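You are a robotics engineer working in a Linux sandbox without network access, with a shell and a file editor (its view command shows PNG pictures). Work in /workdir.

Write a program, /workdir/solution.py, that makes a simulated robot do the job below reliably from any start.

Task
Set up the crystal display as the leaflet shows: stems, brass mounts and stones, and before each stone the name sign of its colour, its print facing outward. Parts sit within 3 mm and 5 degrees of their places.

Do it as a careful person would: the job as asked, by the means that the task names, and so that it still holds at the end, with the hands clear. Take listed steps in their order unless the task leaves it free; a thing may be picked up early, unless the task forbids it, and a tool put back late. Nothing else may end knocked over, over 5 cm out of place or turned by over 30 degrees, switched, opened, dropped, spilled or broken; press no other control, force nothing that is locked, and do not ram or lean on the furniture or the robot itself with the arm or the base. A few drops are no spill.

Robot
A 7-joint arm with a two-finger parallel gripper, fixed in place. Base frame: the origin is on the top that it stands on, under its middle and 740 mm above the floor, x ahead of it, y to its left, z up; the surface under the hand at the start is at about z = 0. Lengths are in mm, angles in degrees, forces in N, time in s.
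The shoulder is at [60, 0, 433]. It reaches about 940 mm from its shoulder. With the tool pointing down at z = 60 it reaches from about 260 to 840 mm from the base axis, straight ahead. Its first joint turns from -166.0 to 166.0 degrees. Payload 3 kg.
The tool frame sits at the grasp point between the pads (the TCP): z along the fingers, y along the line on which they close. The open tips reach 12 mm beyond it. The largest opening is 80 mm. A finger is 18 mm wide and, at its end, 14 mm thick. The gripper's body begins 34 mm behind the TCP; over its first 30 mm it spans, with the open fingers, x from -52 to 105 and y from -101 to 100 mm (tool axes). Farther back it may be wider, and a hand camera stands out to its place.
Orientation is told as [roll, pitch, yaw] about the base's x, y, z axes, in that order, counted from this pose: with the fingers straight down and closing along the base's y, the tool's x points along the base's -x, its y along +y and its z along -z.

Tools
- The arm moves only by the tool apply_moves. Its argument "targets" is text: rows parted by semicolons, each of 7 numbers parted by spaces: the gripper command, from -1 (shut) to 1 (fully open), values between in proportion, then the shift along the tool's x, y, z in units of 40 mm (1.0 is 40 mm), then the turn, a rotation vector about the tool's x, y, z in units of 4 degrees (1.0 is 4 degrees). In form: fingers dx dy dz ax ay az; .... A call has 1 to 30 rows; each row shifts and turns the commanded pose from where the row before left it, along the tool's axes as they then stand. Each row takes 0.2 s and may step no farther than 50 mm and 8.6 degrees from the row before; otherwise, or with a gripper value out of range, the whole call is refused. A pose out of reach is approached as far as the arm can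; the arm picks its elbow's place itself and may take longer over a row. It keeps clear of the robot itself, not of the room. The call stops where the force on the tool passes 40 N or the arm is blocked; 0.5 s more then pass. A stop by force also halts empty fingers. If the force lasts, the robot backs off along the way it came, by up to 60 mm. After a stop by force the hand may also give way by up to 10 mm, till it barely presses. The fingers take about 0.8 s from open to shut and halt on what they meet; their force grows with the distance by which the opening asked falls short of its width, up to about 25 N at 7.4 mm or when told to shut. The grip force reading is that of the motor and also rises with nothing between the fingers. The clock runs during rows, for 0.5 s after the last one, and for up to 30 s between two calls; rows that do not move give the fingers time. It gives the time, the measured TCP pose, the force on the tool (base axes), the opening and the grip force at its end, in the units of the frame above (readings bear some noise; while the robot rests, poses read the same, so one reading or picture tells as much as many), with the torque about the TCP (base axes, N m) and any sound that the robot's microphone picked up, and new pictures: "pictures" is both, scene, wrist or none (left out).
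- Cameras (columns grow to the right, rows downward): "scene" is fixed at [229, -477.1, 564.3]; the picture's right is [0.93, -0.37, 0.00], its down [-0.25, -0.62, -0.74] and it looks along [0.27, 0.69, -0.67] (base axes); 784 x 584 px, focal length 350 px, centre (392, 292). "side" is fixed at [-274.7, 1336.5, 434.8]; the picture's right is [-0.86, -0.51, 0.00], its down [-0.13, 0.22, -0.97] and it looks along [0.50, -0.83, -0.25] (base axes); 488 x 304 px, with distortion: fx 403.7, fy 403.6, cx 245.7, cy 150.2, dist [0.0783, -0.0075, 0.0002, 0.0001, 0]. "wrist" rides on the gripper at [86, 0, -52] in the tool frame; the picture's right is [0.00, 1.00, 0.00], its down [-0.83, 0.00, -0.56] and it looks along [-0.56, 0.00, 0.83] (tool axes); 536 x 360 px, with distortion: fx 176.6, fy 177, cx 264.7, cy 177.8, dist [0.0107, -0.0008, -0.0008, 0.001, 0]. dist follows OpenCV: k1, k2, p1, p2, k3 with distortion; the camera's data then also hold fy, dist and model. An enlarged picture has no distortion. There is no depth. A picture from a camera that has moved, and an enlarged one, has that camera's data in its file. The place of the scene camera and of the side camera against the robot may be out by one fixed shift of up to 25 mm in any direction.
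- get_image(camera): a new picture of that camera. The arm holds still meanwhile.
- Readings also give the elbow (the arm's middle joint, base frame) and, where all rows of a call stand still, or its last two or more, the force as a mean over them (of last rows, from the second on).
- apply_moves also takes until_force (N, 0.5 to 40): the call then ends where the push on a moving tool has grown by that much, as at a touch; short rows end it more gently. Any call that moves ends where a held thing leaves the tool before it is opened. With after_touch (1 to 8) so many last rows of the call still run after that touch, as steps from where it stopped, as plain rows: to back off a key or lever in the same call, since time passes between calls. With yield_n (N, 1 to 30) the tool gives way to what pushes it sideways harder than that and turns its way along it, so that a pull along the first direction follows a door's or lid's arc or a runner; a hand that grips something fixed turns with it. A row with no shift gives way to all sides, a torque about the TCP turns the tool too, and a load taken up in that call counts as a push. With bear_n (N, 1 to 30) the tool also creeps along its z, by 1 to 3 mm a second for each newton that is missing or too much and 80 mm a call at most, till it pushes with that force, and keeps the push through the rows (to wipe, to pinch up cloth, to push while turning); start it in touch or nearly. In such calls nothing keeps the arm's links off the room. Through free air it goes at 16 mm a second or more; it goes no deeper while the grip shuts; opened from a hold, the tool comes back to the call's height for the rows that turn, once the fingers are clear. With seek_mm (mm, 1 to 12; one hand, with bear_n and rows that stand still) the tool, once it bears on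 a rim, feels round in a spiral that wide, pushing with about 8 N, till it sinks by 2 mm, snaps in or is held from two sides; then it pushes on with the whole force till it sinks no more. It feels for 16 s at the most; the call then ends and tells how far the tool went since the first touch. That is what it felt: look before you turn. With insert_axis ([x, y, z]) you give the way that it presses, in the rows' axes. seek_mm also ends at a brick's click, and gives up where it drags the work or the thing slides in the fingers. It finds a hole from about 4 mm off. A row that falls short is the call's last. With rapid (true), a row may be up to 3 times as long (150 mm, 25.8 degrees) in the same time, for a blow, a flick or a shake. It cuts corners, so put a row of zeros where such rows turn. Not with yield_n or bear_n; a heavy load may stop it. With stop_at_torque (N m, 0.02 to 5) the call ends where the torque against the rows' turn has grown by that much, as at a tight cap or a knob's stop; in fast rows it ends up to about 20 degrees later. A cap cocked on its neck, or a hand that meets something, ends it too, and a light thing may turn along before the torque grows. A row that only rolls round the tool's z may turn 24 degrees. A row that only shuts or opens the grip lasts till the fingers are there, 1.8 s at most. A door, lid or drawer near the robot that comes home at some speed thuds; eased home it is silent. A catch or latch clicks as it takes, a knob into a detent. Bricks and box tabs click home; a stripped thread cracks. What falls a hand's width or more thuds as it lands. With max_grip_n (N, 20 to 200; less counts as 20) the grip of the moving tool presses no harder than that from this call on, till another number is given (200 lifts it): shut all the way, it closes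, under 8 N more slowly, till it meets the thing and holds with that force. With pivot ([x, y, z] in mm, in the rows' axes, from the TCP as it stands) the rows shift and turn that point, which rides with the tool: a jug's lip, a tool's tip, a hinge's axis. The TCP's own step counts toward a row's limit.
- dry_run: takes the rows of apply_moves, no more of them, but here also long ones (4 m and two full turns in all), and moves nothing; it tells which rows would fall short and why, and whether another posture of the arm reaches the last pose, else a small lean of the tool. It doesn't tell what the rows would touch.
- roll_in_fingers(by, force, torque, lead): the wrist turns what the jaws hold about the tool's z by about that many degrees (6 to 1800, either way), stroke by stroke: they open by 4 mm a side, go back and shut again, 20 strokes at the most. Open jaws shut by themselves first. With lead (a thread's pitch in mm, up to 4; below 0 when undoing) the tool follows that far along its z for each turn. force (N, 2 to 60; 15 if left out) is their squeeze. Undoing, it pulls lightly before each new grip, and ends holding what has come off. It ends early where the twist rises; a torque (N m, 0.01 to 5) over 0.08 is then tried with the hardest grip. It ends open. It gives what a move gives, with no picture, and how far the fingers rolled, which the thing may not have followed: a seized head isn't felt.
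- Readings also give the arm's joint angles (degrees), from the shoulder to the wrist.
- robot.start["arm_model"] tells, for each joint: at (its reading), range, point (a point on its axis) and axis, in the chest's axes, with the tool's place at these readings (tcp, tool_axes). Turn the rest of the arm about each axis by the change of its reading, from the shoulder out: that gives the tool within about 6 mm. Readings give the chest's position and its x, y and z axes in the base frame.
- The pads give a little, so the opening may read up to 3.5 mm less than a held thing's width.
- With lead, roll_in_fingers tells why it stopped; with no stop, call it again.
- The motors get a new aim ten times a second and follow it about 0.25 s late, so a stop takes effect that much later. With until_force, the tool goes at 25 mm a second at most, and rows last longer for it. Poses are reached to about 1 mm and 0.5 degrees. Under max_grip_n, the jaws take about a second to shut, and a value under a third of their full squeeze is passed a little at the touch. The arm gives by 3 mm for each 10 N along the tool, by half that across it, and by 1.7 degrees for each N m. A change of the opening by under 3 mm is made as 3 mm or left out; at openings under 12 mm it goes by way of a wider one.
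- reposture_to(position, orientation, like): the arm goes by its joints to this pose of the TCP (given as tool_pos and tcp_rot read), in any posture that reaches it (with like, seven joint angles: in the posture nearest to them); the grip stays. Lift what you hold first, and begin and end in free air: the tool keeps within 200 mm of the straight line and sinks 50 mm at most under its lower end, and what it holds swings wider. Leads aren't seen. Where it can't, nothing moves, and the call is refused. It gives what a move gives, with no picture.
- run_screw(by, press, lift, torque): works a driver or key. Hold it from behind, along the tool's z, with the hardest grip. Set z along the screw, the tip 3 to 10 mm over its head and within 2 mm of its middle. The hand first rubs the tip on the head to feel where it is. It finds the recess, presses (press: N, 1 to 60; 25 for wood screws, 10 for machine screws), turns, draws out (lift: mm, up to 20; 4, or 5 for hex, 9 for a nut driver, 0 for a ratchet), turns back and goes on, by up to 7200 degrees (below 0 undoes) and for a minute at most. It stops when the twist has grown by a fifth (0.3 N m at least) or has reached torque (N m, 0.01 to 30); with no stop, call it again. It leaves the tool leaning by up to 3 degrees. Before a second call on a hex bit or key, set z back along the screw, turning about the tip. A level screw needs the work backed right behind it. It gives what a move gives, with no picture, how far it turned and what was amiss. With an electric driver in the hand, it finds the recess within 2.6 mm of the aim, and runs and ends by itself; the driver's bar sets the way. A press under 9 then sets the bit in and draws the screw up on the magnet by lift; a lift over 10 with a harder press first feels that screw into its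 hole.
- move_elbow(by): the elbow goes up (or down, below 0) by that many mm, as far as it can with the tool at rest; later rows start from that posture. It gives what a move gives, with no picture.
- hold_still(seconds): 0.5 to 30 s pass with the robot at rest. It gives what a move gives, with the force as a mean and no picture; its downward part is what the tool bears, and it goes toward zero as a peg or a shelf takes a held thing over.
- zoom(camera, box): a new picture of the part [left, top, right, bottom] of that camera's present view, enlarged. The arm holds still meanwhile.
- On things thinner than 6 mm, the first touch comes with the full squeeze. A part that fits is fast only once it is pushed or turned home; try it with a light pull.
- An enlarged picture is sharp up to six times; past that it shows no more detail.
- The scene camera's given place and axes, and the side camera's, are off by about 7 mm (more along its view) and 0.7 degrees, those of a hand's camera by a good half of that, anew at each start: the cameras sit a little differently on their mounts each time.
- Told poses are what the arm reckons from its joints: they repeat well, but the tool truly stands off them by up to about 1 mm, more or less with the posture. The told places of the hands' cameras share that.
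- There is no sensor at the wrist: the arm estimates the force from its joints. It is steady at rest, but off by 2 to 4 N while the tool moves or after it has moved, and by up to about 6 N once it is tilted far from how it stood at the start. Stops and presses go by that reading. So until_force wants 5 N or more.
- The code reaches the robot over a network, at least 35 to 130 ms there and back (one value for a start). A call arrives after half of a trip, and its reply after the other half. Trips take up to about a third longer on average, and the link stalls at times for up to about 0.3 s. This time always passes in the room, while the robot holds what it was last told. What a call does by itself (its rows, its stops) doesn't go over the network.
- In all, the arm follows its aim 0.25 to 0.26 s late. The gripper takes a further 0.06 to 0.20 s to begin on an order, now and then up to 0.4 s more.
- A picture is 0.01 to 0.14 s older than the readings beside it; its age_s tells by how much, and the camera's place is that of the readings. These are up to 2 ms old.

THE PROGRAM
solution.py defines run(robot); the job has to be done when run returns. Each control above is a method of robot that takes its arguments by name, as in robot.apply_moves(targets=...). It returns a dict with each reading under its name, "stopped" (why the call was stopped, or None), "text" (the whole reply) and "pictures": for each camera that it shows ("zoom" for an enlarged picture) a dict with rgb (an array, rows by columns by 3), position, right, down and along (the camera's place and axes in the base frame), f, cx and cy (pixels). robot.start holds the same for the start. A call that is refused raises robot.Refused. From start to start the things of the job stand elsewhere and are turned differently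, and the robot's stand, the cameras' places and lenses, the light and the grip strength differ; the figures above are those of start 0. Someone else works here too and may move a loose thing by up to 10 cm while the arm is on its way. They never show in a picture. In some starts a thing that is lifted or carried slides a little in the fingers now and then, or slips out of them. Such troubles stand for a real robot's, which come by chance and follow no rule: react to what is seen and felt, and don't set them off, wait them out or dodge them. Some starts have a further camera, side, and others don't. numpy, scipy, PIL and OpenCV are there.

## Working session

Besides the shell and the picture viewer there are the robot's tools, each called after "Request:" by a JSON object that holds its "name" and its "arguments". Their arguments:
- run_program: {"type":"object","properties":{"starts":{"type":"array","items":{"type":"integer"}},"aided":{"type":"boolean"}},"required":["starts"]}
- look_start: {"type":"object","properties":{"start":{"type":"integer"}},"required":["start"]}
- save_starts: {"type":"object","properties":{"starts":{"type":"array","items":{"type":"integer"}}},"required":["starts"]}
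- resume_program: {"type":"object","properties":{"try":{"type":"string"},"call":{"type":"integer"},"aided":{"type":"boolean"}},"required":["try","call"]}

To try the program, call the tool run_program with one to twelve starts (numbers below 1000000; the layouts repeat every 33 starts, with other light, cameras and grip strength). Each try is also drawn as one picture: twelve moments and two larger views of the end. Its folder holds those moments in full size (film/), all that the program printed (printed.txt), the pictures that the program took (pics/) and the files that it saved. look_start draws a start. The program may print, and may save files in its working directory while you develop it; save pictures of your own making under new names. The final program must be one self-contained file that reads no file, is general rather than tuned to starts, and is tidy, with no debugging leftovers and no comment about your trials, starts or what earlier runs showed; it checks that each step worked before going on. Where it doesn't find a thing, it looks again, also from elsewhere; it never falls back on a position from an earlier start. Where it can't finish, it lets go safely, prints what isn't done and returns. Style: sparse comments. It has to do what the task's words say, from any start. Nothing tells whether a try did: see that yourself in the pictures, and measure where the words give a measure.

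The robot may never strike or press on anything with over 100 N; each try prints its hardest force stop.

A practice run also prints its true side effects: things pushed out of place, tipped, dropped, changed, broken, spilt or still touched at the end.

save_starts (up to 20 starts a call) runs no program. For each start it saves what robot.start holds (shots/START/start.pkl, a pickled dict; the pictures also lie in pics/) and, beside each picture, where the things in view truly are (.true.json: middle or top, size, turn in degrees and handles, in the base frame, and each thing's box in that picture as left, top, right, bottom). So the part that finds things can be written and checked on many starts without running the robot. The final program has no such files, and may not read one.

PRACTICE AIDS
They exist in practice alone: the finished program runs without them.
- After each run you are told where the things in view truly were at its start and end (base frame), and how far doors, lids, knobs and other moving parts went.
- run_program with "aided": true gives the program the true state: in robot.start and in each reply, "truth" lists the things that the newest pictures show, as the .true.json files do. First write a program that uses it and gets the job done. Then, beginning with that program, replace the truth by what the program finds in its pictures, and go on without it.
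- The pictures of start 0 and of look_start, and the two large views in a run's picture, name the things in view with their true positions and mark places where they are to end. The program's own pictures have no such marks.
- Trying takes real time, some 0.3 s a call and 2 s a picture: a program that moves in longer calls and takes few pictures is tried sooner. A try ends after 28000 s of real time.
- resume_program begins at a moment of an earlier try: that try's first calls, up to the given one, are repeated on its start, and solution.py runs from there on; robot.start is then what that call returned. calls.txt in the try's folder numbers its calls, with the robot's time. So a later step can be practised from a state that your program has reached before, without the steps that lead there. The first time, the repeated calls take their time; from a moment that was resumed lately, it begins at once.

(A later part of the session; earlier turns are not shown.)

```bash
cd /workdir; cat src/60_arm.py src/70_job.py
```

```text
# ---------------------------------------------------------------- driving the arm

FINEST = 0.19


class Arm:
    """The robot's controls in terms of poses, with its latest readings."""

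    def __init__(self, robot):
        self.robot = robot
        self.grip = 1.0
        self.error = np.eye(4)
        self.read(robot.start)

    def read(self, reply):
        self.reply = reply
        R = Rotation.from_euler('xyz', reply['tcp_rot'], degrees=True).as_matrix() @ DOWN
        self.T = pose(reply['tool_pos'], R)
        self.q = np.array(reply['joint angles'], float)
        self.opening = float(reply['gripper_width'])
        self.force = np.array(reply['ft_force'], float)
        self.stopped = reply['stopped']
        self.short = 'out of reach' in reply.get('text', '')

    def rows(self, start, goal, step, rest=0):
        shift, spin = goal[:3, 3] - start[:3, 3], rotvec(start[:3, :3].T @ goal[:3, :3])
        count = int(np.clip(np.ceil(max(np.linalg.norm(shift) / step, np.linalg.norm(spin) / 6)), 1, 30 - rest))
        rows = [np.r_[self.grip, (start[:3, :3] @ turn(spin, k / count)).T @ shift / count / 40, spin / count / 4]
                for k in range(count)]
        rows += [np.r_[self.grip, np.zeros(6)]] * rest
        return ';'.join(' '.join('%.5f' % v for v in row) for row in rows)

    def miss(self, goal):
        return np.linalg.norm(goal[:3, 3] - self.T[:3, 3])

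    def slide(self, goal, step=20.0, rest=0, **options):
        """Moves the tool in a straight line; tells whether it went unhindered."""
        self.read(self.robot.apply_moves(targets=self.rows(self.T, goal, step, rest), **options))
        return not self.stopped and self.miss(goal) < 3

    def settle(self, goal, within=0.35, tries=5):
        """Corrects the small sideways miss that a move leaves."""
        for _ in range(tries):
            miss = (goal - self.T)[:3, 3]
            if np.hypot(*miss[:2]) < within:
                return
            self.slide(pose(self.T[:3, 3] + miss * [0.7, 0.7, 0.5], goal[:3, :3]))

    def open_to(self, width):
        self.grip = float(np.clip(width / 40 - 1, -1, 1))
        self.slide(self.T, rest=2)

    def hop(self, q):
        T = tool_pose(q)
        angles = Rotation.from_matrix(T[:3, :3] @ DOWN.T).as_euler('xyz', degrees=True)
        try:
            self.read(self.robot.reposture_to(position=T[:3, 3].tolist(), orientation=angles.tolist(),
                                              like=q.tolist()))
        except self.robot.Refused:
            for step in np.linspace(self.q, q, int(abs(q - self.q).max() / 8) + 2)[1:]:
                if not self.slide(tool_pose(step)):
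                    return False
        return not self.stopped and self.miss(T) < 6

    def look(self, around=None, border=1.15):
        """A wrist picture, enlarged to the given points if there are any."""
        if around is None:
            picture = self.robot.get_image(camera='wrist')['pictures']['wrist']
        else:
            lens = self.robot.start['pictures']['wrist']
            size = np.array(lens['rgb'].shape[1::-1], float)
            c = apply(inv(self.T @ CAMERA @ self.error), around)
            uv = np.clip(c[:, :2] / np.maximum(c[:, 2:], 1) * lens['f'] + [lens['cx'], lens['cy']], 0, size)
            least = max(1 / 6, FINEST * lens['f'] / np.linalg.norm(c, axis=1).min())
            half = size / 2 * min(max((np.ptp(uv, axis=0) * border / size).max(), least), 0.99)
            middle = np.clip((uv.min(0) + uv.max(0)) / 2, half, size - half)
            frame_box = np.r_[middle - half, middle + half].round(1).tolist()
            picture = self.robot.zoom(camera='wrist', box=frame_box)['pictures']['zoom']
        return View(picture, self.T, self.opening).mount(self.error)


# ---------------------------------------------------------------- looking over the table

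class Trouble(Exception):
    """A step did not work as planned."""


class Mishap(Trouble):
    what = ''

    def __init__(self, part):
        super().__init__('the %s %s' % (part, self.what))
        self.part = part


class Missing(Mishap):
    what = 'is not where it was'


class Askew(Mishap):
    what = 'sits askew'


FOUND = 0.45
SURVEY = np.array([0, -34, 0, 142, 0, 82, 0.0])
LETTERED = 0.03


class Surveyor:
    """Moves the wrist camera about and keeps the scene up to date."""

    def __init__(self, robot):
        self.arm = Arm(robot)
        self.scene, self.views, self.rng = None, [], np.random.default_rng(0)
        self.part = self.grip = self.held = self.taken = None
        self.last_seen, self.lost, self.failed = {}, [], []

    def balls(self):
        balls = hand_balls(self.arm.opening)
        return np.r_[balls, balls_of(self.part.shape, self.held)] if self.part else balls

    def gripping(self):
        return -min(3.8, self.grip.width / 2) < self.arm.opening - self.grip.width < 2.5

    def check_grip(self):
        part = self.part
        if part:
            part.T = self.arm.T @ self.held
            if not self.gripping():
                self.arm.open_to(0)
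            if self.arm.opening < min(3.0, self.grip.width / 2):
                self.part = None
                raise Missing(part)

    def follow(self, way):
        for a, b in zip(way, way[1:]):
            for q in np.linspace(a, b, int(np.ceil((abs(b - a) / [45, 35, 45, 35, 50, 50, 120]).max())) + 1)[1:]:
                there = self.arm.hop(q)
                self.check_grip()
                if not there or np.linalg.norm(link_frames([q, self.arm.q])[0][:, 3:5].T @ [1, -1], axis=0).max() > 45:
                    return False
        return True

    def travel(self, q):
        arm = self.arm
        for _ in range(4):
            blocks = self.scene.blocks(self.part) + self.scene.room
            way = Router(self.balls(), blocks, [self.scene.low]).route(arm.q, q)
            if way and self.follow(way):
                return
            if arm.stopped:
                raise Trouble('stopped on the way: %s' % arm.stopped)
            if not way:
                arm.slide(shifted(arm.T, 30 * Z), until_force=15)
        if arm.miss(tool_pose(q)) > 6:
            raise Trouble('found no way')

    def see(self, pts, distance=260.0, wish=along(-Z, 70), stay=0.0, border=1.15):
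        """A picture of some points, wide if no border is given; the arm stays if it sees them from near enough."""
        eye = self.arm.T @ CAMERA
        c = apply(inv(eye), pts)
        near = [b.moved(self.arm.T).grown(4) for b in hand_blocks(self.arm.opening)] + STAND
        inner = (pts + 3 * pts.mean(0)) / 4
        if not ((abs(c[:, :2]) < c[:, 2:] * [1.4, 0.95]).all() and np.linalg.norm(c, axis=1).mean() < stay
                and not any(b.hides(eye[:3, 3], pts).any() for b in near)
                and not any(b.grown(6).hides(eye[:3, 3], inner).any() for b in self.scene.blocks())):
            q = plan_view(self.scene, pts, distance, self.arm.q, self.balls(), wish)
            if q is None:
                raise Trouble('found no place to look from')
            self.travel(q)
        return self.arm.look(pts if border else None, border)

    def sweep(self, near=None, known=(), reach=540.0, nooks=False):
        """Wide pictures of what the known views don't show of the mat, those near a point first."""
        scene = self.scene
        pts = mat_grid(scene.table, 10, 35.0, 25).reshape(-1, 3)
        for thing in scene.things[1:] if nooks else ():
            x, y, _ = thing.shape.blocks[0].half
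            rim = apply(thing.T, frame(-x - 6, x + 6, -y - 6, y + 6, 6))
            top = level_grid(thing.T, (10 - x, x), (10 - y, y), thing.shape.height + 5, 30.0)
            pts = np.r_[pts, top.reshape(-1, 3), np.linspace(rim, np.roll(rim, 1, 0), 8, False).reshape(-1, 3)]
        pts = pts[np.min([b.distance(pts) for b in scene.blocks()], 0) > (4 if nooks else 25)]
        pts = pts[(apply(inv(scene.leaflet.T), pts)[:, 0] < 0) | (abs(apply(inv(scene.leaflet.T), pts)[:, 1]) > 230)]
        pts = pts[PLATE.grown(-30 * nooks * (X + Y)).distance(pts + 75 * Z) > 0]
        apart = np.linalg.norm(pts[:, None] - pts, axis=-1)

        def hidden(view):
            return ~view.sees(pts, scene.blocks()) | (np.linalg.norm(pts - view.eye, axis=1) > reach)

        todo, tries = np.all([np.ones(len(pts), bool)] + [hidden(v) for v in known], 0), np.zeros(len(pts))
        while todo.any():
            crowd = (apart < 110) @ todo.astype(int)
            merit = crowd if near is None else 4 * np.minimum(crowd, 15) - np.linalg.norm(pts - near, axis=1)
            k = np.where(todo, merit, -np.inf).argmax()
            if near is None and crowd[k] < 8:
                return
            patch = pts[todo & (apart[k] < 110)]
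            tries += apart[k] < 60
            todo &= tries < 1 + nooks
            try:
                view = self.see(patch, 290 if nooks else 340, border=None)
            except Trouble:
                continue
            todo &= hidden(view)
            yield view

    def survey(self):
        arm = self.arm
        heading = np.degrees(np.arctan2(*(arm.T[:3, 3] - SHOULDER)[1::-1]))
        arm.hop(np.r_[heading, SURVEY[1:]])
        for heading in np.linspace(-90, 90, 7)[::1 if heading < 0 else -1]:
            if arm.hop(np.r_[heading, SURVEY[1:]]):
                self.views.append(arm.look())
        self.scene = Scene(self.views)

    def calibrate(self):
        base = self.scene.base
        views = [self.see(base.points, far, along(base.T[:3, :3] @ way))
                 for far, way in ((260, (1, 0, -1.2)), (300, (0, 1, -3)), (240, (-1, 0, -2)), (300, (0, -1, -1.2)))]
        for spread in ((12, 12, 8, 3), (2, 2, 2, 1)):
            fits = [fit(BASE, base.T, [v], FREE[[0, 1, 2, 5]], spread, STAND) for v in views]
            good = [k for k, f in enumerate(fits) if f.score > 0.45]
            if len(good) < 3:
                raise Trouble('the base is not where it seemed')
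            self.arm.error, base.T = calibrate([views[k] for k in good], [fits[k].T for k in good],
                                               self.arm.error, STAND)
            for view in self.views + views:
                view.mount(self.arm.error)
        self.views += list(self.sweep(known=self.views + views, reach=800.0))
        self.scene = Scene(self.views + views)
        self.scene.base.T = base.T

    def refit(self, thing, views, spread, blocks=None):
        blocks = self.scene.blocks(thing) if blocks is None else blocks
        return fit(thing.shape, thing.T, views, level_ways(thing.shape, thing.T), spread, blocks)

    def find_again(self, thing):
        """Looks for a rack or the base that is not where it seemed."""
        scene, views = self.scene, []
        for view in self.sweep(thing.middle):
            views.append(view)
            found = find_block(thing.shape, views, scene.table, scene.mat, scene.blocks(thing, *scene.parts))
            if found.score > 0.62 and found.seen > 0.6:
                flip = thing.shape is not BASE and found.T[:3, 0] @ thing.T[:3, 0] < 0
                thing.T = found.T @ upright(0, 0, 0, 180 * flip)
                return
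        raise Trouble('a rack or the base was not found')

    def see_rack(self, rack, height, wish):
        for again in (False, True):
            if again:
                self.find_again(rack)
            view = self.see(np.r_[rack.points, rack.points + (height - rack.shape.height) * Z], 300, wish())
            found = self.refit(rack, [view], (10, 10, 4))
            if found.score > 0.5:
                rack.T = found.T
                return view
        raise Trouble('a rack was not found')

    def count_stems(self):
        rack = self.scene.stem_rack

        def wish():
            return along(rack.T[:3, 0] * np.sign(rack.T[:3, 0] @ (rack.middle - SHOULDER)) - 1.2 * Z, 25)

        view = self.see_rack(rack, 135, wish)
        merits = np.zeros((len(STEM_SEATS), len(STEM_LENGTHS)))
        for (i, seat), (length, kind) in itertools.product(enumerate(STEM_SEATS), STEMS.items()):
            found = fit(kind.shape, rack.T @ seat, [view], FREE[[0, 1, 3, 4]], (1, 1, 1, 1), rack.blocks)
            merits[i, np.equal(STEM_LENGTHS, length)] = (found.score - 0.4) * (length - 15)
        for i, k in zip(*optimize.linear_sum_assignment(-merits)):
            kind = STEMS[STEM_LENGTHS[k]]
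            self.scene.parts.append(Thing(kind.shape, STEM_SEATS[i], kind, holder=rack))

    def count_signs(self):
        rack = self.scene.sign_rack
        if rack.T[:3, 0] @ self.scene.table[:3, 0] < 0:
            rack.T = rack.T @ upright(0, 0, 0, 180)
        signs = [Thing(SIGN.shape, seat, SIGN, holder=rack) for seat in SIGN_SEATS]
        self.scene.parts += signs
        view = self.see_rack(rack, 45, lambda: facing(-rack.T[:3, 0]))
        misses = []
        for sign in signs:
            miss = self.print_misses(sign, view)
            for _ in range(2):
                if miss is None:
                    miss = self.print_misses(sign, self.see(sign.points, 250, facing(-sign.T[:3, 0])))
                if miss is None:
                    sign.local = sign.seat = sign.seat @ upright(0, 0, 0, 180)
            misses.append(np.full(len(HUES), 60.0) if miss is None else miss)
        for i, k in zip(*optimize.linear_sum_assignment(misses)):
            signs[i].colour = list(HUES)[k]

    def front(self, sign, view, low, high):
        """The colours of a band across a sign's front and how much lettering it bears, if the view shows it."""
        y, z = np.meshgrid(np.linspace(-20, 20, 41), np.linspace(low, high, 15))
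        pts = apply(sign.T, np.c_[np.full(y.size, -2), y.ravel(), z.ravel()])
        pts = pts[view.sees(pts, self.scene.blocks(sign))]
        if len(pts) < 150 or unit(sign.middle - view.eye) @ sign.T[:3, 0] < 0.22:
            return None, 0.0
        rgb = view.colours(pts)
        return rgb, np.percentile(abs(np.diff(np.log(rgb.sum(1) + 20))), 85)

    def print_misses(self, sign, view):
        """How far the hue of a sign's front is from each colour, or None if no print shows."""
        rgb, lettering = self.front(sign, view, 14, 28)
        if rgb is None:
            return None
        hue, chroma = hue_and_chroma(rgb, self.scene.mat)
        misses = np.median(hue_misses(hue[chroma >= np.median(chroma)]), 0)
        return misses if lettering > LETTERED or misses[:-1].min() < 20 else None

    def read_sign(self, sign, views):
        """Turns a sign's pose over so that its lettering is where the views show it, or else out of their sight."""
        readings = []
        for T in [sign.T] + [sign.T @ SIGN.shape.over(axis) for axis in (Z, X, Y)]:
            sign.T = T
            readings.append(max(((self.front(sign, v, 19.5, 24.5)[1], v, T) for v in views), key=lambda r: r[0]))
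        lettering, view, T = max(readings, key=lambda r: r[0])
        sign.unread = lettering < 2 * LETTERED
        sign.T = min(readings, key=lambda r: r[0])[2] if sign.unread else T
        misses = None if sign.unread else self.print_misses(sign, view)
        if misses is not None:
            others = [p.colour for p in self.scene.parts if p.kind is SIGN and p is not sign]
            sign.colour = min((miss, c) for miss, c in zip(misses, HUES) if c not in others)[1]

    def read_leaflet(self):
        leaflet = self.scene.leaflet
        lower = frame(0, SHEET_HEIGHT / 2, -SHEET_WIDTH / 2, SHEET_WIDTH / 2, 0)
        for far, aside in ((330, 0), (300, 0.4), (300, -0.4), (420, 0)):
            view = self.see(apply(leaflet.T @ SHEET, lower), far, along(leaflet.T[:3, :3] @ [1, aside, -0.9], 25))
            leaflet.T = self.refit(leaflet, [view], (12, 12, 2)).T
            design = read_design(view, leaflet.T)
            if design:
                return design
        raise Trouble('the leaflet could not be read')

    def forget(self, part):
        for thing in [p for p in self.scene.parts if p.rests_on(part)]:
            self.last_seen[thing.kind.name, thing.colour] = thing.middle
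            self.lost.append((thing.kind, thing.colour))
            self.scene.parts.remove(thing)

    def twin(self, thing):
        return next((p for p in self.scene.parts if p.kind is thing.kind and p.colour and p.colour == thing.colour), None)

    def notice(self, view):
        """Adds the upright mounts and stones that a view shows unaccounted for; tells whether there were any."""
        scene, news = self.scene, False
        for blob in [b for b in Backdrop(scene, view).blobs() if b.grain < 2.5][:6]:
            score, thing = scene.explain(blob, [view])
            if score < 0.42 or any(np.linalg.norm(p.middle - thing.middle) < 15 for p in scene.parts):
                continue
            twin = self.twin(thing)
            if twin:
                if twin.holder or twin is self.part or self.shown(twin, view):
                    continue
                scene.parts.remove(twin)
            scene.parts.append(thing)
            news = True
        return news

    def shown(self, part, view):
        """Whether a wide view shows something in a loose part's place, or None if that is out of its sight."""
        pts = (part.points[::3] + part.middle) / 2
        if not view.sees(pts, [b.grown(3) for b in self.scene.blocks(part)]).all():
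            return None
        return bool((stands_out(view.colours(pts), self.scene.mat_in(view)) > 0.5).mean() >= 0.25)

    def miss(self, view):
        """Forgets the loose parts nearby that a wide view doesn't show in their places."""
        scene, count = self.scene, len(self.scene.parts)
        for part in [p for p in scene.parts if not p.holder and np.linalg.norm(p.middle - view.eye) < 330]:
            if self.shown(part, view) is False:
                self.forget(part)
        return len(scene.parts) < count

    def gather(self, views):
        """Takes a closer look at whatever stands on the mat unaccounted for."""
        scene, spots = self.scene, []
        for blob in sorted((b for v in views for b in Backdrop(scene, v).blobs()), key=lambda b: b.grain):
            spot = blob.view.on_level(blob.uv, 22)[0]
            if all(np.linalg.norm(spot - s) > 35 for _, s in spots):
                score, thing = scene.explain(blob, views)
                if score > 0.12:
                    spots.append((score, thing.middle))
        for _, spot in sorted(spots, key=lambda s: (s[0] < 0.28, np.arctan2(s[1][1], s[1][0]))):
            if self.scene.missing() and all(np.linalg.norm(p.middle - spot) > 25 for p in scene.parts):
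                self.notice(self.see(spot + corners(box((-45, -45, -25), (45, 45, 40))), 330, stay=600))

    def identify(self, spot, wanted):
        """Looks at a spot from three sides and adds the wanted part that is there, however it lies."""
        scene, backdrops = self.scene, []
        border = 1 + max(kind.shape.radius for kind, _ in wanted) / 22
        for _ in range(3):
            wish = unlike([spot - b.view.eye for b in backdrops])
            backdrops.append(Backdrop(scene, self.see(spot + ring(25, 0, 8), 230, wish, border=border)))
        found = [(scene.pose_of(kind, spot, backdrops), kind, colour) for kind, colour in wanted]
        (score, overlap, T), kind, colour = max(found, key=lambda f: f[0][0] * f[0][1])
        if score > FOUND and score * overlap > 0.25:
            thing = Thing(kind.shape, T, kind, colour)
            if kind is SIGN:
                self.read_sign(thing, [b.view for b in backdrops])
            scene.parts.append(thing)

    def search(self, kind, colour):
        """Looks for a part, from where it was last seen outward; tells whether it turned up."""
        before, spots = self.scene.missing().count((kind, colour)), []
        near = self.last_seen.get((kind.name, colour), self.scene.base.middle) * [1, 1, 0]
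        for view in self.sweep(near, reach=420.0, nooks=True):
            self.miss(view)
            for blob in Backdrop(self.scene, view).blobs(on_wood=True)[:4]:
                wanted = [w for k, w in enumerate(self.scene.missing())
                          if may_be(*w, blob.colour) and w not in self.scene.missing()[:k]]
                if (wanted and blob.grain < 3 and COVERED.distance(blob.spot) > 0
                        and all(np.linalg.norm(blob.spot - s) > 25 for s in spots)):
                    spots.append(blob.spot)
                    with contextlib.suppress(Trouble):
                        self.identify(blob.spot, wanted)
                if self.scene.missing().count((kind, colour)) < before:
                    return True
        return False

    def recover(self):
        """Looks for what has just gone astray, which may lie in the way."""
        while self.lost and not self.part:
            wanted = self.lost.pop()
            if wanted in self.scene.missing():
                self.search(*wanted)

    def take_stock(self):
        self.survey()
        self.calibrate()
        self.count_stems()
        design = self.read_leaflet()
        self.count_signs()
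        self.gather(self.views)
        for view in self.sweep(self.scene.base.middle, self.views) if self.scene.missing() else ():
            self.gather([view])
            if not self.scene.missing():
                break
        self.lost = self.scene.missing()
        self.recover()
        return design
```

```bash
cd /workdir; cat src/80_build.py
```

```text
# ---------------------------------------------------------------- carrying parts

def next_try(tried, spread):
    """The likeliest offset of a seat, given those at which the part did not go in."""
    spots = np.stack(np.meshgrid(*[np.linspace(-3, 3, 25)] * 2), -1).reshape(-1, 2)
    belief = np.exp(-0.5 * ((spots / spread) ** 2).sum(1))
    for spot in tried:
        belief *= 1 - 0.97 * np.exp(-(np.linalg.norm(spots - spot, axis=1) / 0.8) ** 6)
    return spots[belief.argmax()]


class Handler(Surveyor):
    """Takes parts up and sets them down."""

    def source(self, part):
        load, blocks = balls_of(part.shape, part.T), self.scene.blocks(part)
        lifts = np.arange(0, 40.0, 2)
        clear = hand_gaps([pose(z * Z) for z in lifts], load, blocks) > 1
        return Site(self.scene, part, part.T, max(lifts[clear.argmax()] + 6, 11), 7.0, avoid=self.failed)

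    def target(self, part, holder, seat):
        T = holder.T @ seat if holder else seat
        depth = holder.shape.height - seat[2, 3] if holder else 0.0
        return Site(self.scene, part, T, depth + HOVER, 4.0, T[:3, 3] + depth * Z, self.failed)

    def plan(self, part, holder, seat):
        """The best transfer; if either end of a fallen part will do for its top, it is left with the better one."""
        plans, either = [], (part.kind.name == 'stem' or part.unread) and lean_of(part.T) > 40
        for T in [part.T] + [part.T @ part.shape.over(X)] * bool(either):
            part.T = T
            plans.append((plan_transfer(self.source(part), self.target(part, holder, seat), self.arm.q), T))
        plan, part.T = min(plans, key=lambda p: p[0].cost if p[0] else np.inf)
        return plan

    def avoid(self, visit):
        """Makes a tool pose that did not work less welcome, or rules it out if the arm fell short of it."""
        self.failed.append((visit.at, np.inf if self.arm.short else 4.0))

    def locate(self, part, spread):
        view = self.arm.look(np.r_[part.points + spread, part.points - spread], 1.3)
        if part.holder:
            self.check_seat(part.root, view)
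            found = self.measure(part, [view])
        else:
            found = self.refit(part, [view], (spread, spread, spread))
        if found.score < FOUND and found.seen > 0.3:
            raise Missing(part)
        if found.score > FOUND:
            part.T = found.T

    def grasp(self, part, plan):
        arm, visit, planned = self.arm, plan.take, part.T
        arm.open_to(plan.grip.width + 14)
        self.travel(visit.q_empty)
        view = arm.look()
        if any([self.miss(view), self.notice(view)]):
            raise Trouble('things have been moved')
        for T, spread, step in ((visit.empty[0], 6, 20), (visit.at, 3, 3.5)):
            self.locate(part, spread)
            goal = part.T @ inv(planned) @ T
            if part.kind.round and lean_of(planned) < 30:
                goal = shifted(T, apply(part.T - planned, plan.grip.spot))
            if not arm.slide(goal, step, until_force=10) and arm.miss(goal) > 2.5:
                self.avoid(visit)
                arm.slide(visit.empty[0])
                arm.slide(visit.empty[1])
                raise Missing(part) if not part.holder else Trouble('the hand met something at the %s' % part)
        arm.settle(goal, 0.6, 2)
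        tips = apply(arm.T, frame(-9, 9, 0, 0, 12))[:, 2].min() - part.points[:, 2].min()
        if 0 < tips < 3.5 and lean_of(planned) > 30:
            arm.slide(shifted(arm.T, (0.2 - tips) * Z), step=1)
        arm.open_to(0)
        self.grip, held = plan.grip, inv(arm.T) @ part.T
        if not self.gripping():
            self.avoid(visit)
            self.let_go(visit)
            raise Missing(part) if not part.holder else Trouble('the fingers missed the %s' % part)
        return self.squared(held, plan.held)

    @staticmethod
    def squared(held, planned):
        """The pads centre a part between them and turn it to their faces."""
        spin = rotvec(held[:3, :3] @ planned[:3, :3].T)
        if abs(spin).max() > 8:
            spin = np.zeros(3)
        return pose([held[0, 3], planned[1, 3], held[2, 3]], turn(Y, spin[1]) @ planned[:3, :3])

    def let_go(self, visit):
        arm = self.arm
        self.part = None
        arm.open_to(max(arm.opening, self.grip.width) + 8)
        offset = arm.T[:3, 3] - visit.at[:3, 3]
        for T in visit.empty:
            arm.slide(pose(T[:3, 3] + offset, arm.T[:3, :3]))

    def take(self, part, plan):
        arm, visit = self.arm, plan.take
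        self.held = self.taken = self.grasp(part, plan)
        offset = arm.T[:3, 3] - visit.at[:3, 3]
        for T in visit.loaded:
            arm.slide(pose(T[:3, 3] + offset, arm.T[:3, :3]), step=10, until_force=25)
            if not self.gripping():
                arm.open_to(0)
            if arm.opening < min(3.0, self.grip.width / 2):
                self.avoid(visit)
                arm.slide(shifted(visit.loaded[-1], offset), until_force=15)
                if not part.holder:
                    raise Missing(part)
                self.locate(part, 3)
                raise Trouble('the %s stayed behind' % part)
        part.holder = part.seat = None
        self.part = part

    def check_hold(self, view):
        """Measures how the part lies in the fingers; tells whether it has sagged or swung."""
        shape, tool = self.part.shape, self.arm.T
        down = unit(np.cross(np.cross(tool[:3, 1], -Z), tool[:3, 1]))
        pads = pose(tool[:3, 3], np.stack([np.cross(tool[:3, 1], down), tool[:3, 1], down], 1))

        def refined(T):
            return fit(shape, T, [view], ways_in(tool, T, range(6)), (2, 1, 2, 1, 2, 2), (),
                       (0.5, 0.4, 0.6, 0.4, 0.7, 1), True)

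        def merit(found):
            return (found.score - 0.2) * np.sqrt(found.length)

        best = kept = refined(tool @ self.taken)
        starts = [(4, 0), (13, 0), (22, 0), (31, 0), (4, 15), (4, -15), (18, 15), (18, -15)]
        for sag, swing in starts[:1 if kept.score > 0.72 else 4 if kept.score > 0.55 else None]:
            T = pads @ pose(sag * Z, turn(Y, swing)) @ inv(pads) @ tool @ self.taken
            found = refined(fit(shape, T, [view], ways_in(pads, T, [0, 1, 2, 4]), (1 + sag / 15, 0.7, 5.5, 7), (),
                                (0.1 + sag / 100, 0.4, 3, 3), True).T)
            if found.score > kept.score + 0.1 and merit(found) > merit(best):
                best = found
        self.held, self.part.T = inv(tool) @ best.T, best.T
        if best is not kept:
            self.taken = self.held
        return best is not kept

    def check_seat(self, holder, view):
        """Measures where the holder stands, which may lean in its own seat."""
        root = holder.root
        found = fit(root.shape, root.T, [view], FREE[[0, 1, 2, 5]], (3, 3, 2, 1), self.scene.blocks(root))
        if found.score < FOUND and found.seen > 0.12:
            self.find_again(root)
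            raise Trouble('the base or a rack has been moved')
        root.T = found.T
        if holder is not root:
            found = self.measure(holder, [view])
            if found.score < FOUND - 0.1 and found.seen > 0.3:
                raise Missing(holder)
            holder.T = found.T

    def measure(self, part, views):
        """The fit of a seated part: upright in its place, or else leaning with what it stands on."""
        blocks = self.scene.blocks(part, *[p for p in self.scene.parts if p.holder is part and p is self.part])
        best = fit(part.shape, part.home, views, FREE[:3], (2, 2, 1), blocks, (0.6, 0.6, 0.2))
        if best.score < 0.62:
            foot = pose(part.home[:3, 3] * [1, 1, 0] + 20 * Z)
            T = fit(part.shape, part.home, views, ways_in(foot, part.home, [3, 4]), (5, 5), blocks).T
            found = fit(part.shape, T, views, FREE, (2, 2, 2, 4, 4, 4), blocks, (1, 1, 1, 2, 2, 2))
            if found.score > best.score + 0.12:
                ray = views[0].eye - apply(found.T, part.shape.middle)
                sunk = max(0.0, apply(part.home - found.T, part.shape.middle)[2])
                best = found._replace(T=shifted(found.T, sunk * ray / ray[2]))
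        return best

    def line_up(self, holder, seat):
        """Brings the part to just over its seat."""
        arm, part = self.arm, self.part
        for _ in range(4):
            site = self.target(part, holder, seat)
            visit = site.visit(self.grip, self.held, arm.q)
            if not visit:
                raise Trouble('the %s sits too awkwardly in the fingers' % part)
            self.travel(visit.q_loaded)
            for last in (False, True):
                view = arm.look(np.r_[apply(arm.T @ self.held, part.shape.points), site.seat + ring(35, 0, 8),
                                      [site.seat * [1, 1, 0] + BASE_TOP * Z]])
                if self.check_hold(view) and holder:
                    break
                if holder:
                    self.check_seat(holder, view)
                if last or not holder:
                    return visit
                goal = shifted(site.T @ upright(0, 0, 0, visit.turn) @ inv(self.held),
                               site.rise * Z + self.target(part, holder, seat).seat - site.seat)
                arm.slide(goal, step=10, until_force=8)
                self.check_grip()
        raise Trouble('the %s keeps sliding in the fingers' % part)

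    def dab(self, aim, floor):
        """Lowers the part from a pose till it meets something or the tool is down at the floor."""
        arm = self.arm
        if not arm.slide(aim, step=6, until_force=8) and arm.miss(aim) > 3:
            return None
        arm.settle(aim)
        start = arm.T
        arm.slide(shifted(start, (floor - start[2, 3]) * Z), step=0.8, until_force=6)
        self.check_grip()
        return start

    def feel_in(self, mouth, home, tries):
        """Dabs the part down around where its seat should be, till it goes home."""
        arm, tried, rim = self.arm, [], mouth[2, 3]
        across = unit(np.cross(Z, mouth[:3, 1]))
        axes = np.stack([across, np.cross(Z, across)])
        if self.grip.perches and self.dab(shifted(mouth, 5 * across + 3 * Z), rim - 4) is not None:
            rim = arm.T[2, 3] + 0.3
            arm.slide(shifted(arm.T, 2.5 * Z), step=2.5)
        for _ in range(tries):
            aim = shifted(mouth, next_try(tried, (1.1, 0.7)) @ axes + (rim + 2 - mouth[2, 3]) * Z)
            start = self.dab(aim, rim - 3.5)
            if start is None or (arm.short and rim - arm.T[2, 3] < 2.5):
                break
            tried.append(axes @ (start - mouth)[:3, 3])
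            if rim - arm.T[2, 3] > 1.6:
                rim = max(rim - 1.2, arm.T[2, 3] + 1)
                if self.push_home(home):
                    return True
            arm.slide(shifted(arm.T, max(rim + 2 - arm.T[2, 3], 2) * Z), step=2.5)
        return False

    def put(self, holder, seat):
        arm, part = self.arm, self.part
        part.trials += 1
        for tries in (6, 14):
            visit = self.line_up(holder, seat)
            site = self.target(part, holder, seat)
            spin = upright(0, 0, 0, visit.turn) @ inv(self.held)
            home = (holder.home @ seat if holder else seat) @ spin
            mouth = shifted(home, site.seat - apply(home @ self.held, (0, 0, 0)))
            if not holder:
                arm.slide(shifted(home, 10 * Z), step=6, until_force=8)
                arm.slide(shifted(home, -20 * Z), step=1.5, until_force=6)
                break
            if self.feel_in(mouth, home, tries):
                break
            self.avoid(visit)
            arm.slide(shifted(mouth, HOVER * Z), step=6)
        else:
            raise Trouble('the %s does not go in' % part)
        self.check_grip()
        arm.slide(shifted(arm.T, 0.5 * Z))
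        part.holder, part.seat, part.local, part.trials = holder, seat if holder else None, seat, 0
        self.let_go(visit)
        if lean_of(seat) > 30:
            self.forget(part)
        elif not holder:
            self.locate(part, 8)
        else:
            self.confirm(part, arm.look(part.points, 1.6))

    def push_home(self, home):
        """Lowers the part in its seat; tells whether it ends at the depth at which it should."""
        arm, drop = self.arm, self.grip.drop
        for force in (7, 15):
            arm.slide(shifted(arm.T, (home[2, 3] + (2 if drop else -6) - arm.T[2, 3]) * Z), step=1.5, until_force=force)
            off = (home - arm.T)[:3, 3]
            jammed = arm.stopped and -off[2] > 2.5 + drop * self.grip.perches
            if np.hypot(*off[:2]) > 1.5:
                arm.slide(shifted(arm.T, off * [1, 1, 0] * (1 - 0.8 / np.hypot(*off[:2])) + 0.5 * Z), step=1.5)
            if not jammed:
                return off[2] < 4.5
        return False

    def sits(self, part, view):
        """Whether a view shows a part in its seat, rather than askew or riding high; None if it isn't there."""
        found = self.measure(part, [view])
        if part.kind.name != 'stone':
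            blocks = self.scene.blocks(part)
            low = fit(part.shape, part.home, [view], FREE[:3], (2, 2, 1), blocks, (0.6, 0.6, 0.2), True)
            high = fit(part.shape, shifted(part.home, 6 * Z), [view], FREE[:4], (1, 2, 4, 12), blocks, (0.6, 1, 3, 8), True)
            if high.score > max(low.score + 0.04, FOUND):
                found = high
        if found.score < FOUND:
            return None
        part.T = found.T
        return np.linalg.norm(apply(found.T - part.home, part.shape.middle)) < 2.3 and lean_of(found.T) < 3.5

    def confirm(self, part, view):
        """Makes sure of a seated part; a sign that is seen edge-on looks much like its empty slot."""
        edge_on = part.kind is SIGN and abs(unit(part.middle - view.eye) @ part.home[:3, 0]) < 0.35
        if part.unread or edge_on or not self.sits(part, view):
            self.examine(part)

    def examine(self, part):
        """Looks at a seated part aslant and raises if it is not as it should be."""
        root, colour, sights, verdicts = part.root, part.colour, [], []
        pts = np.r_[part.points, part.middle * [1, 1, 0] + ring(50, root.shape.height, 8)]
        fronts = [-part.home[:3, 0]] + [part.home[:3, 0]] * (not part.unread)
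        aslant = facing(*fronts) if part.kind is SIGN else lambda sight: 6 * shortfall(angle(sight, -Z), 40)
        for _ in range(2):
            view = self.see(pts, 230, lambda sight: aslant(sight) + unlike(sights)(sight))
            sights.append(part.middle - view.eye)
            self.check_seat(root, view)
            if part.unread:
                self.read_sign(part, [view])
                if part.colour != colour or np.trace(part.T[:3, :3].T @ part.home[:3, :3]) < 0:
                    break
            verdicts.append(self.sits(part, view))
            if verdicts[-1]:
                return
        if verdicts == [None, None]:
            raise Missing(part)
        part.seat = part.local
        raise Askew(part)

    def drag(self, handle, shift):
        """Pulls the base or the sign rack along by a sign that stands in it."""
        arm, holder = self.arm, handle.holder
        plan = self.plan_drag(handle, shift)
        if not plan:
            raise Trouble('found no way to move the base or a rack')
        self.grasp(handle, plan)
        start = arm.T
        arm.slide(shifted(start, shift), step=4, until_force=35)
        arm.settle(shifted(start, shift), 0.5, 2)
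        holder.T = shifted(holder.T, (arm.T - start)[:3, 3] * [1, 1, 0])
        self.let_go(plan.leave)
        self.see_rack(holder, 45, lambda: along(-Z, 50))

    def push(self, part, far=False):
        """Moves a loose part that can't be gripped toward the open; tells whether there was a way."""
        arm = self.arm
        q, stroke = plan_push(self.scene, part, arm.q, self.rng, far)
        if not stroke:
            return False
        arm.open_to(0)
        self.travel(q)
        _, first, last, end = stroke
        if arm.slide(shifted(first, 12 * Z), until_force=8):
            arm.settle(shifted(first, 12 * Z), 0.5, 3)
            arm.slide(shifted(first, -5 * pressed(part) * Z), step=1.5, until_force=6)
        if arm.miss(first) < 6:
            begin = arm.T
            arm.slide(shifted(begin, -1.8 * pressed(part) * Z), step=1)
            arm.slide(shifted(arm.T, (last - first)[:3, 3]), step=4, until_force=12)
            part.T = shifted(part.T, (arm.T - begin)[:3, 3])
        arm.slide(shifted(arm.T, (end - last)[:3, 3]))
        self.forget(part)
        return True

    def plan_drag(self, handle, shift):
        source = self.source(handle)
        with self.scene.supposing({handle.holder: shifted(handle.holder.T, shift)}):
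            return plan_transfer(source, self.source(handle), self.arm.q)
```

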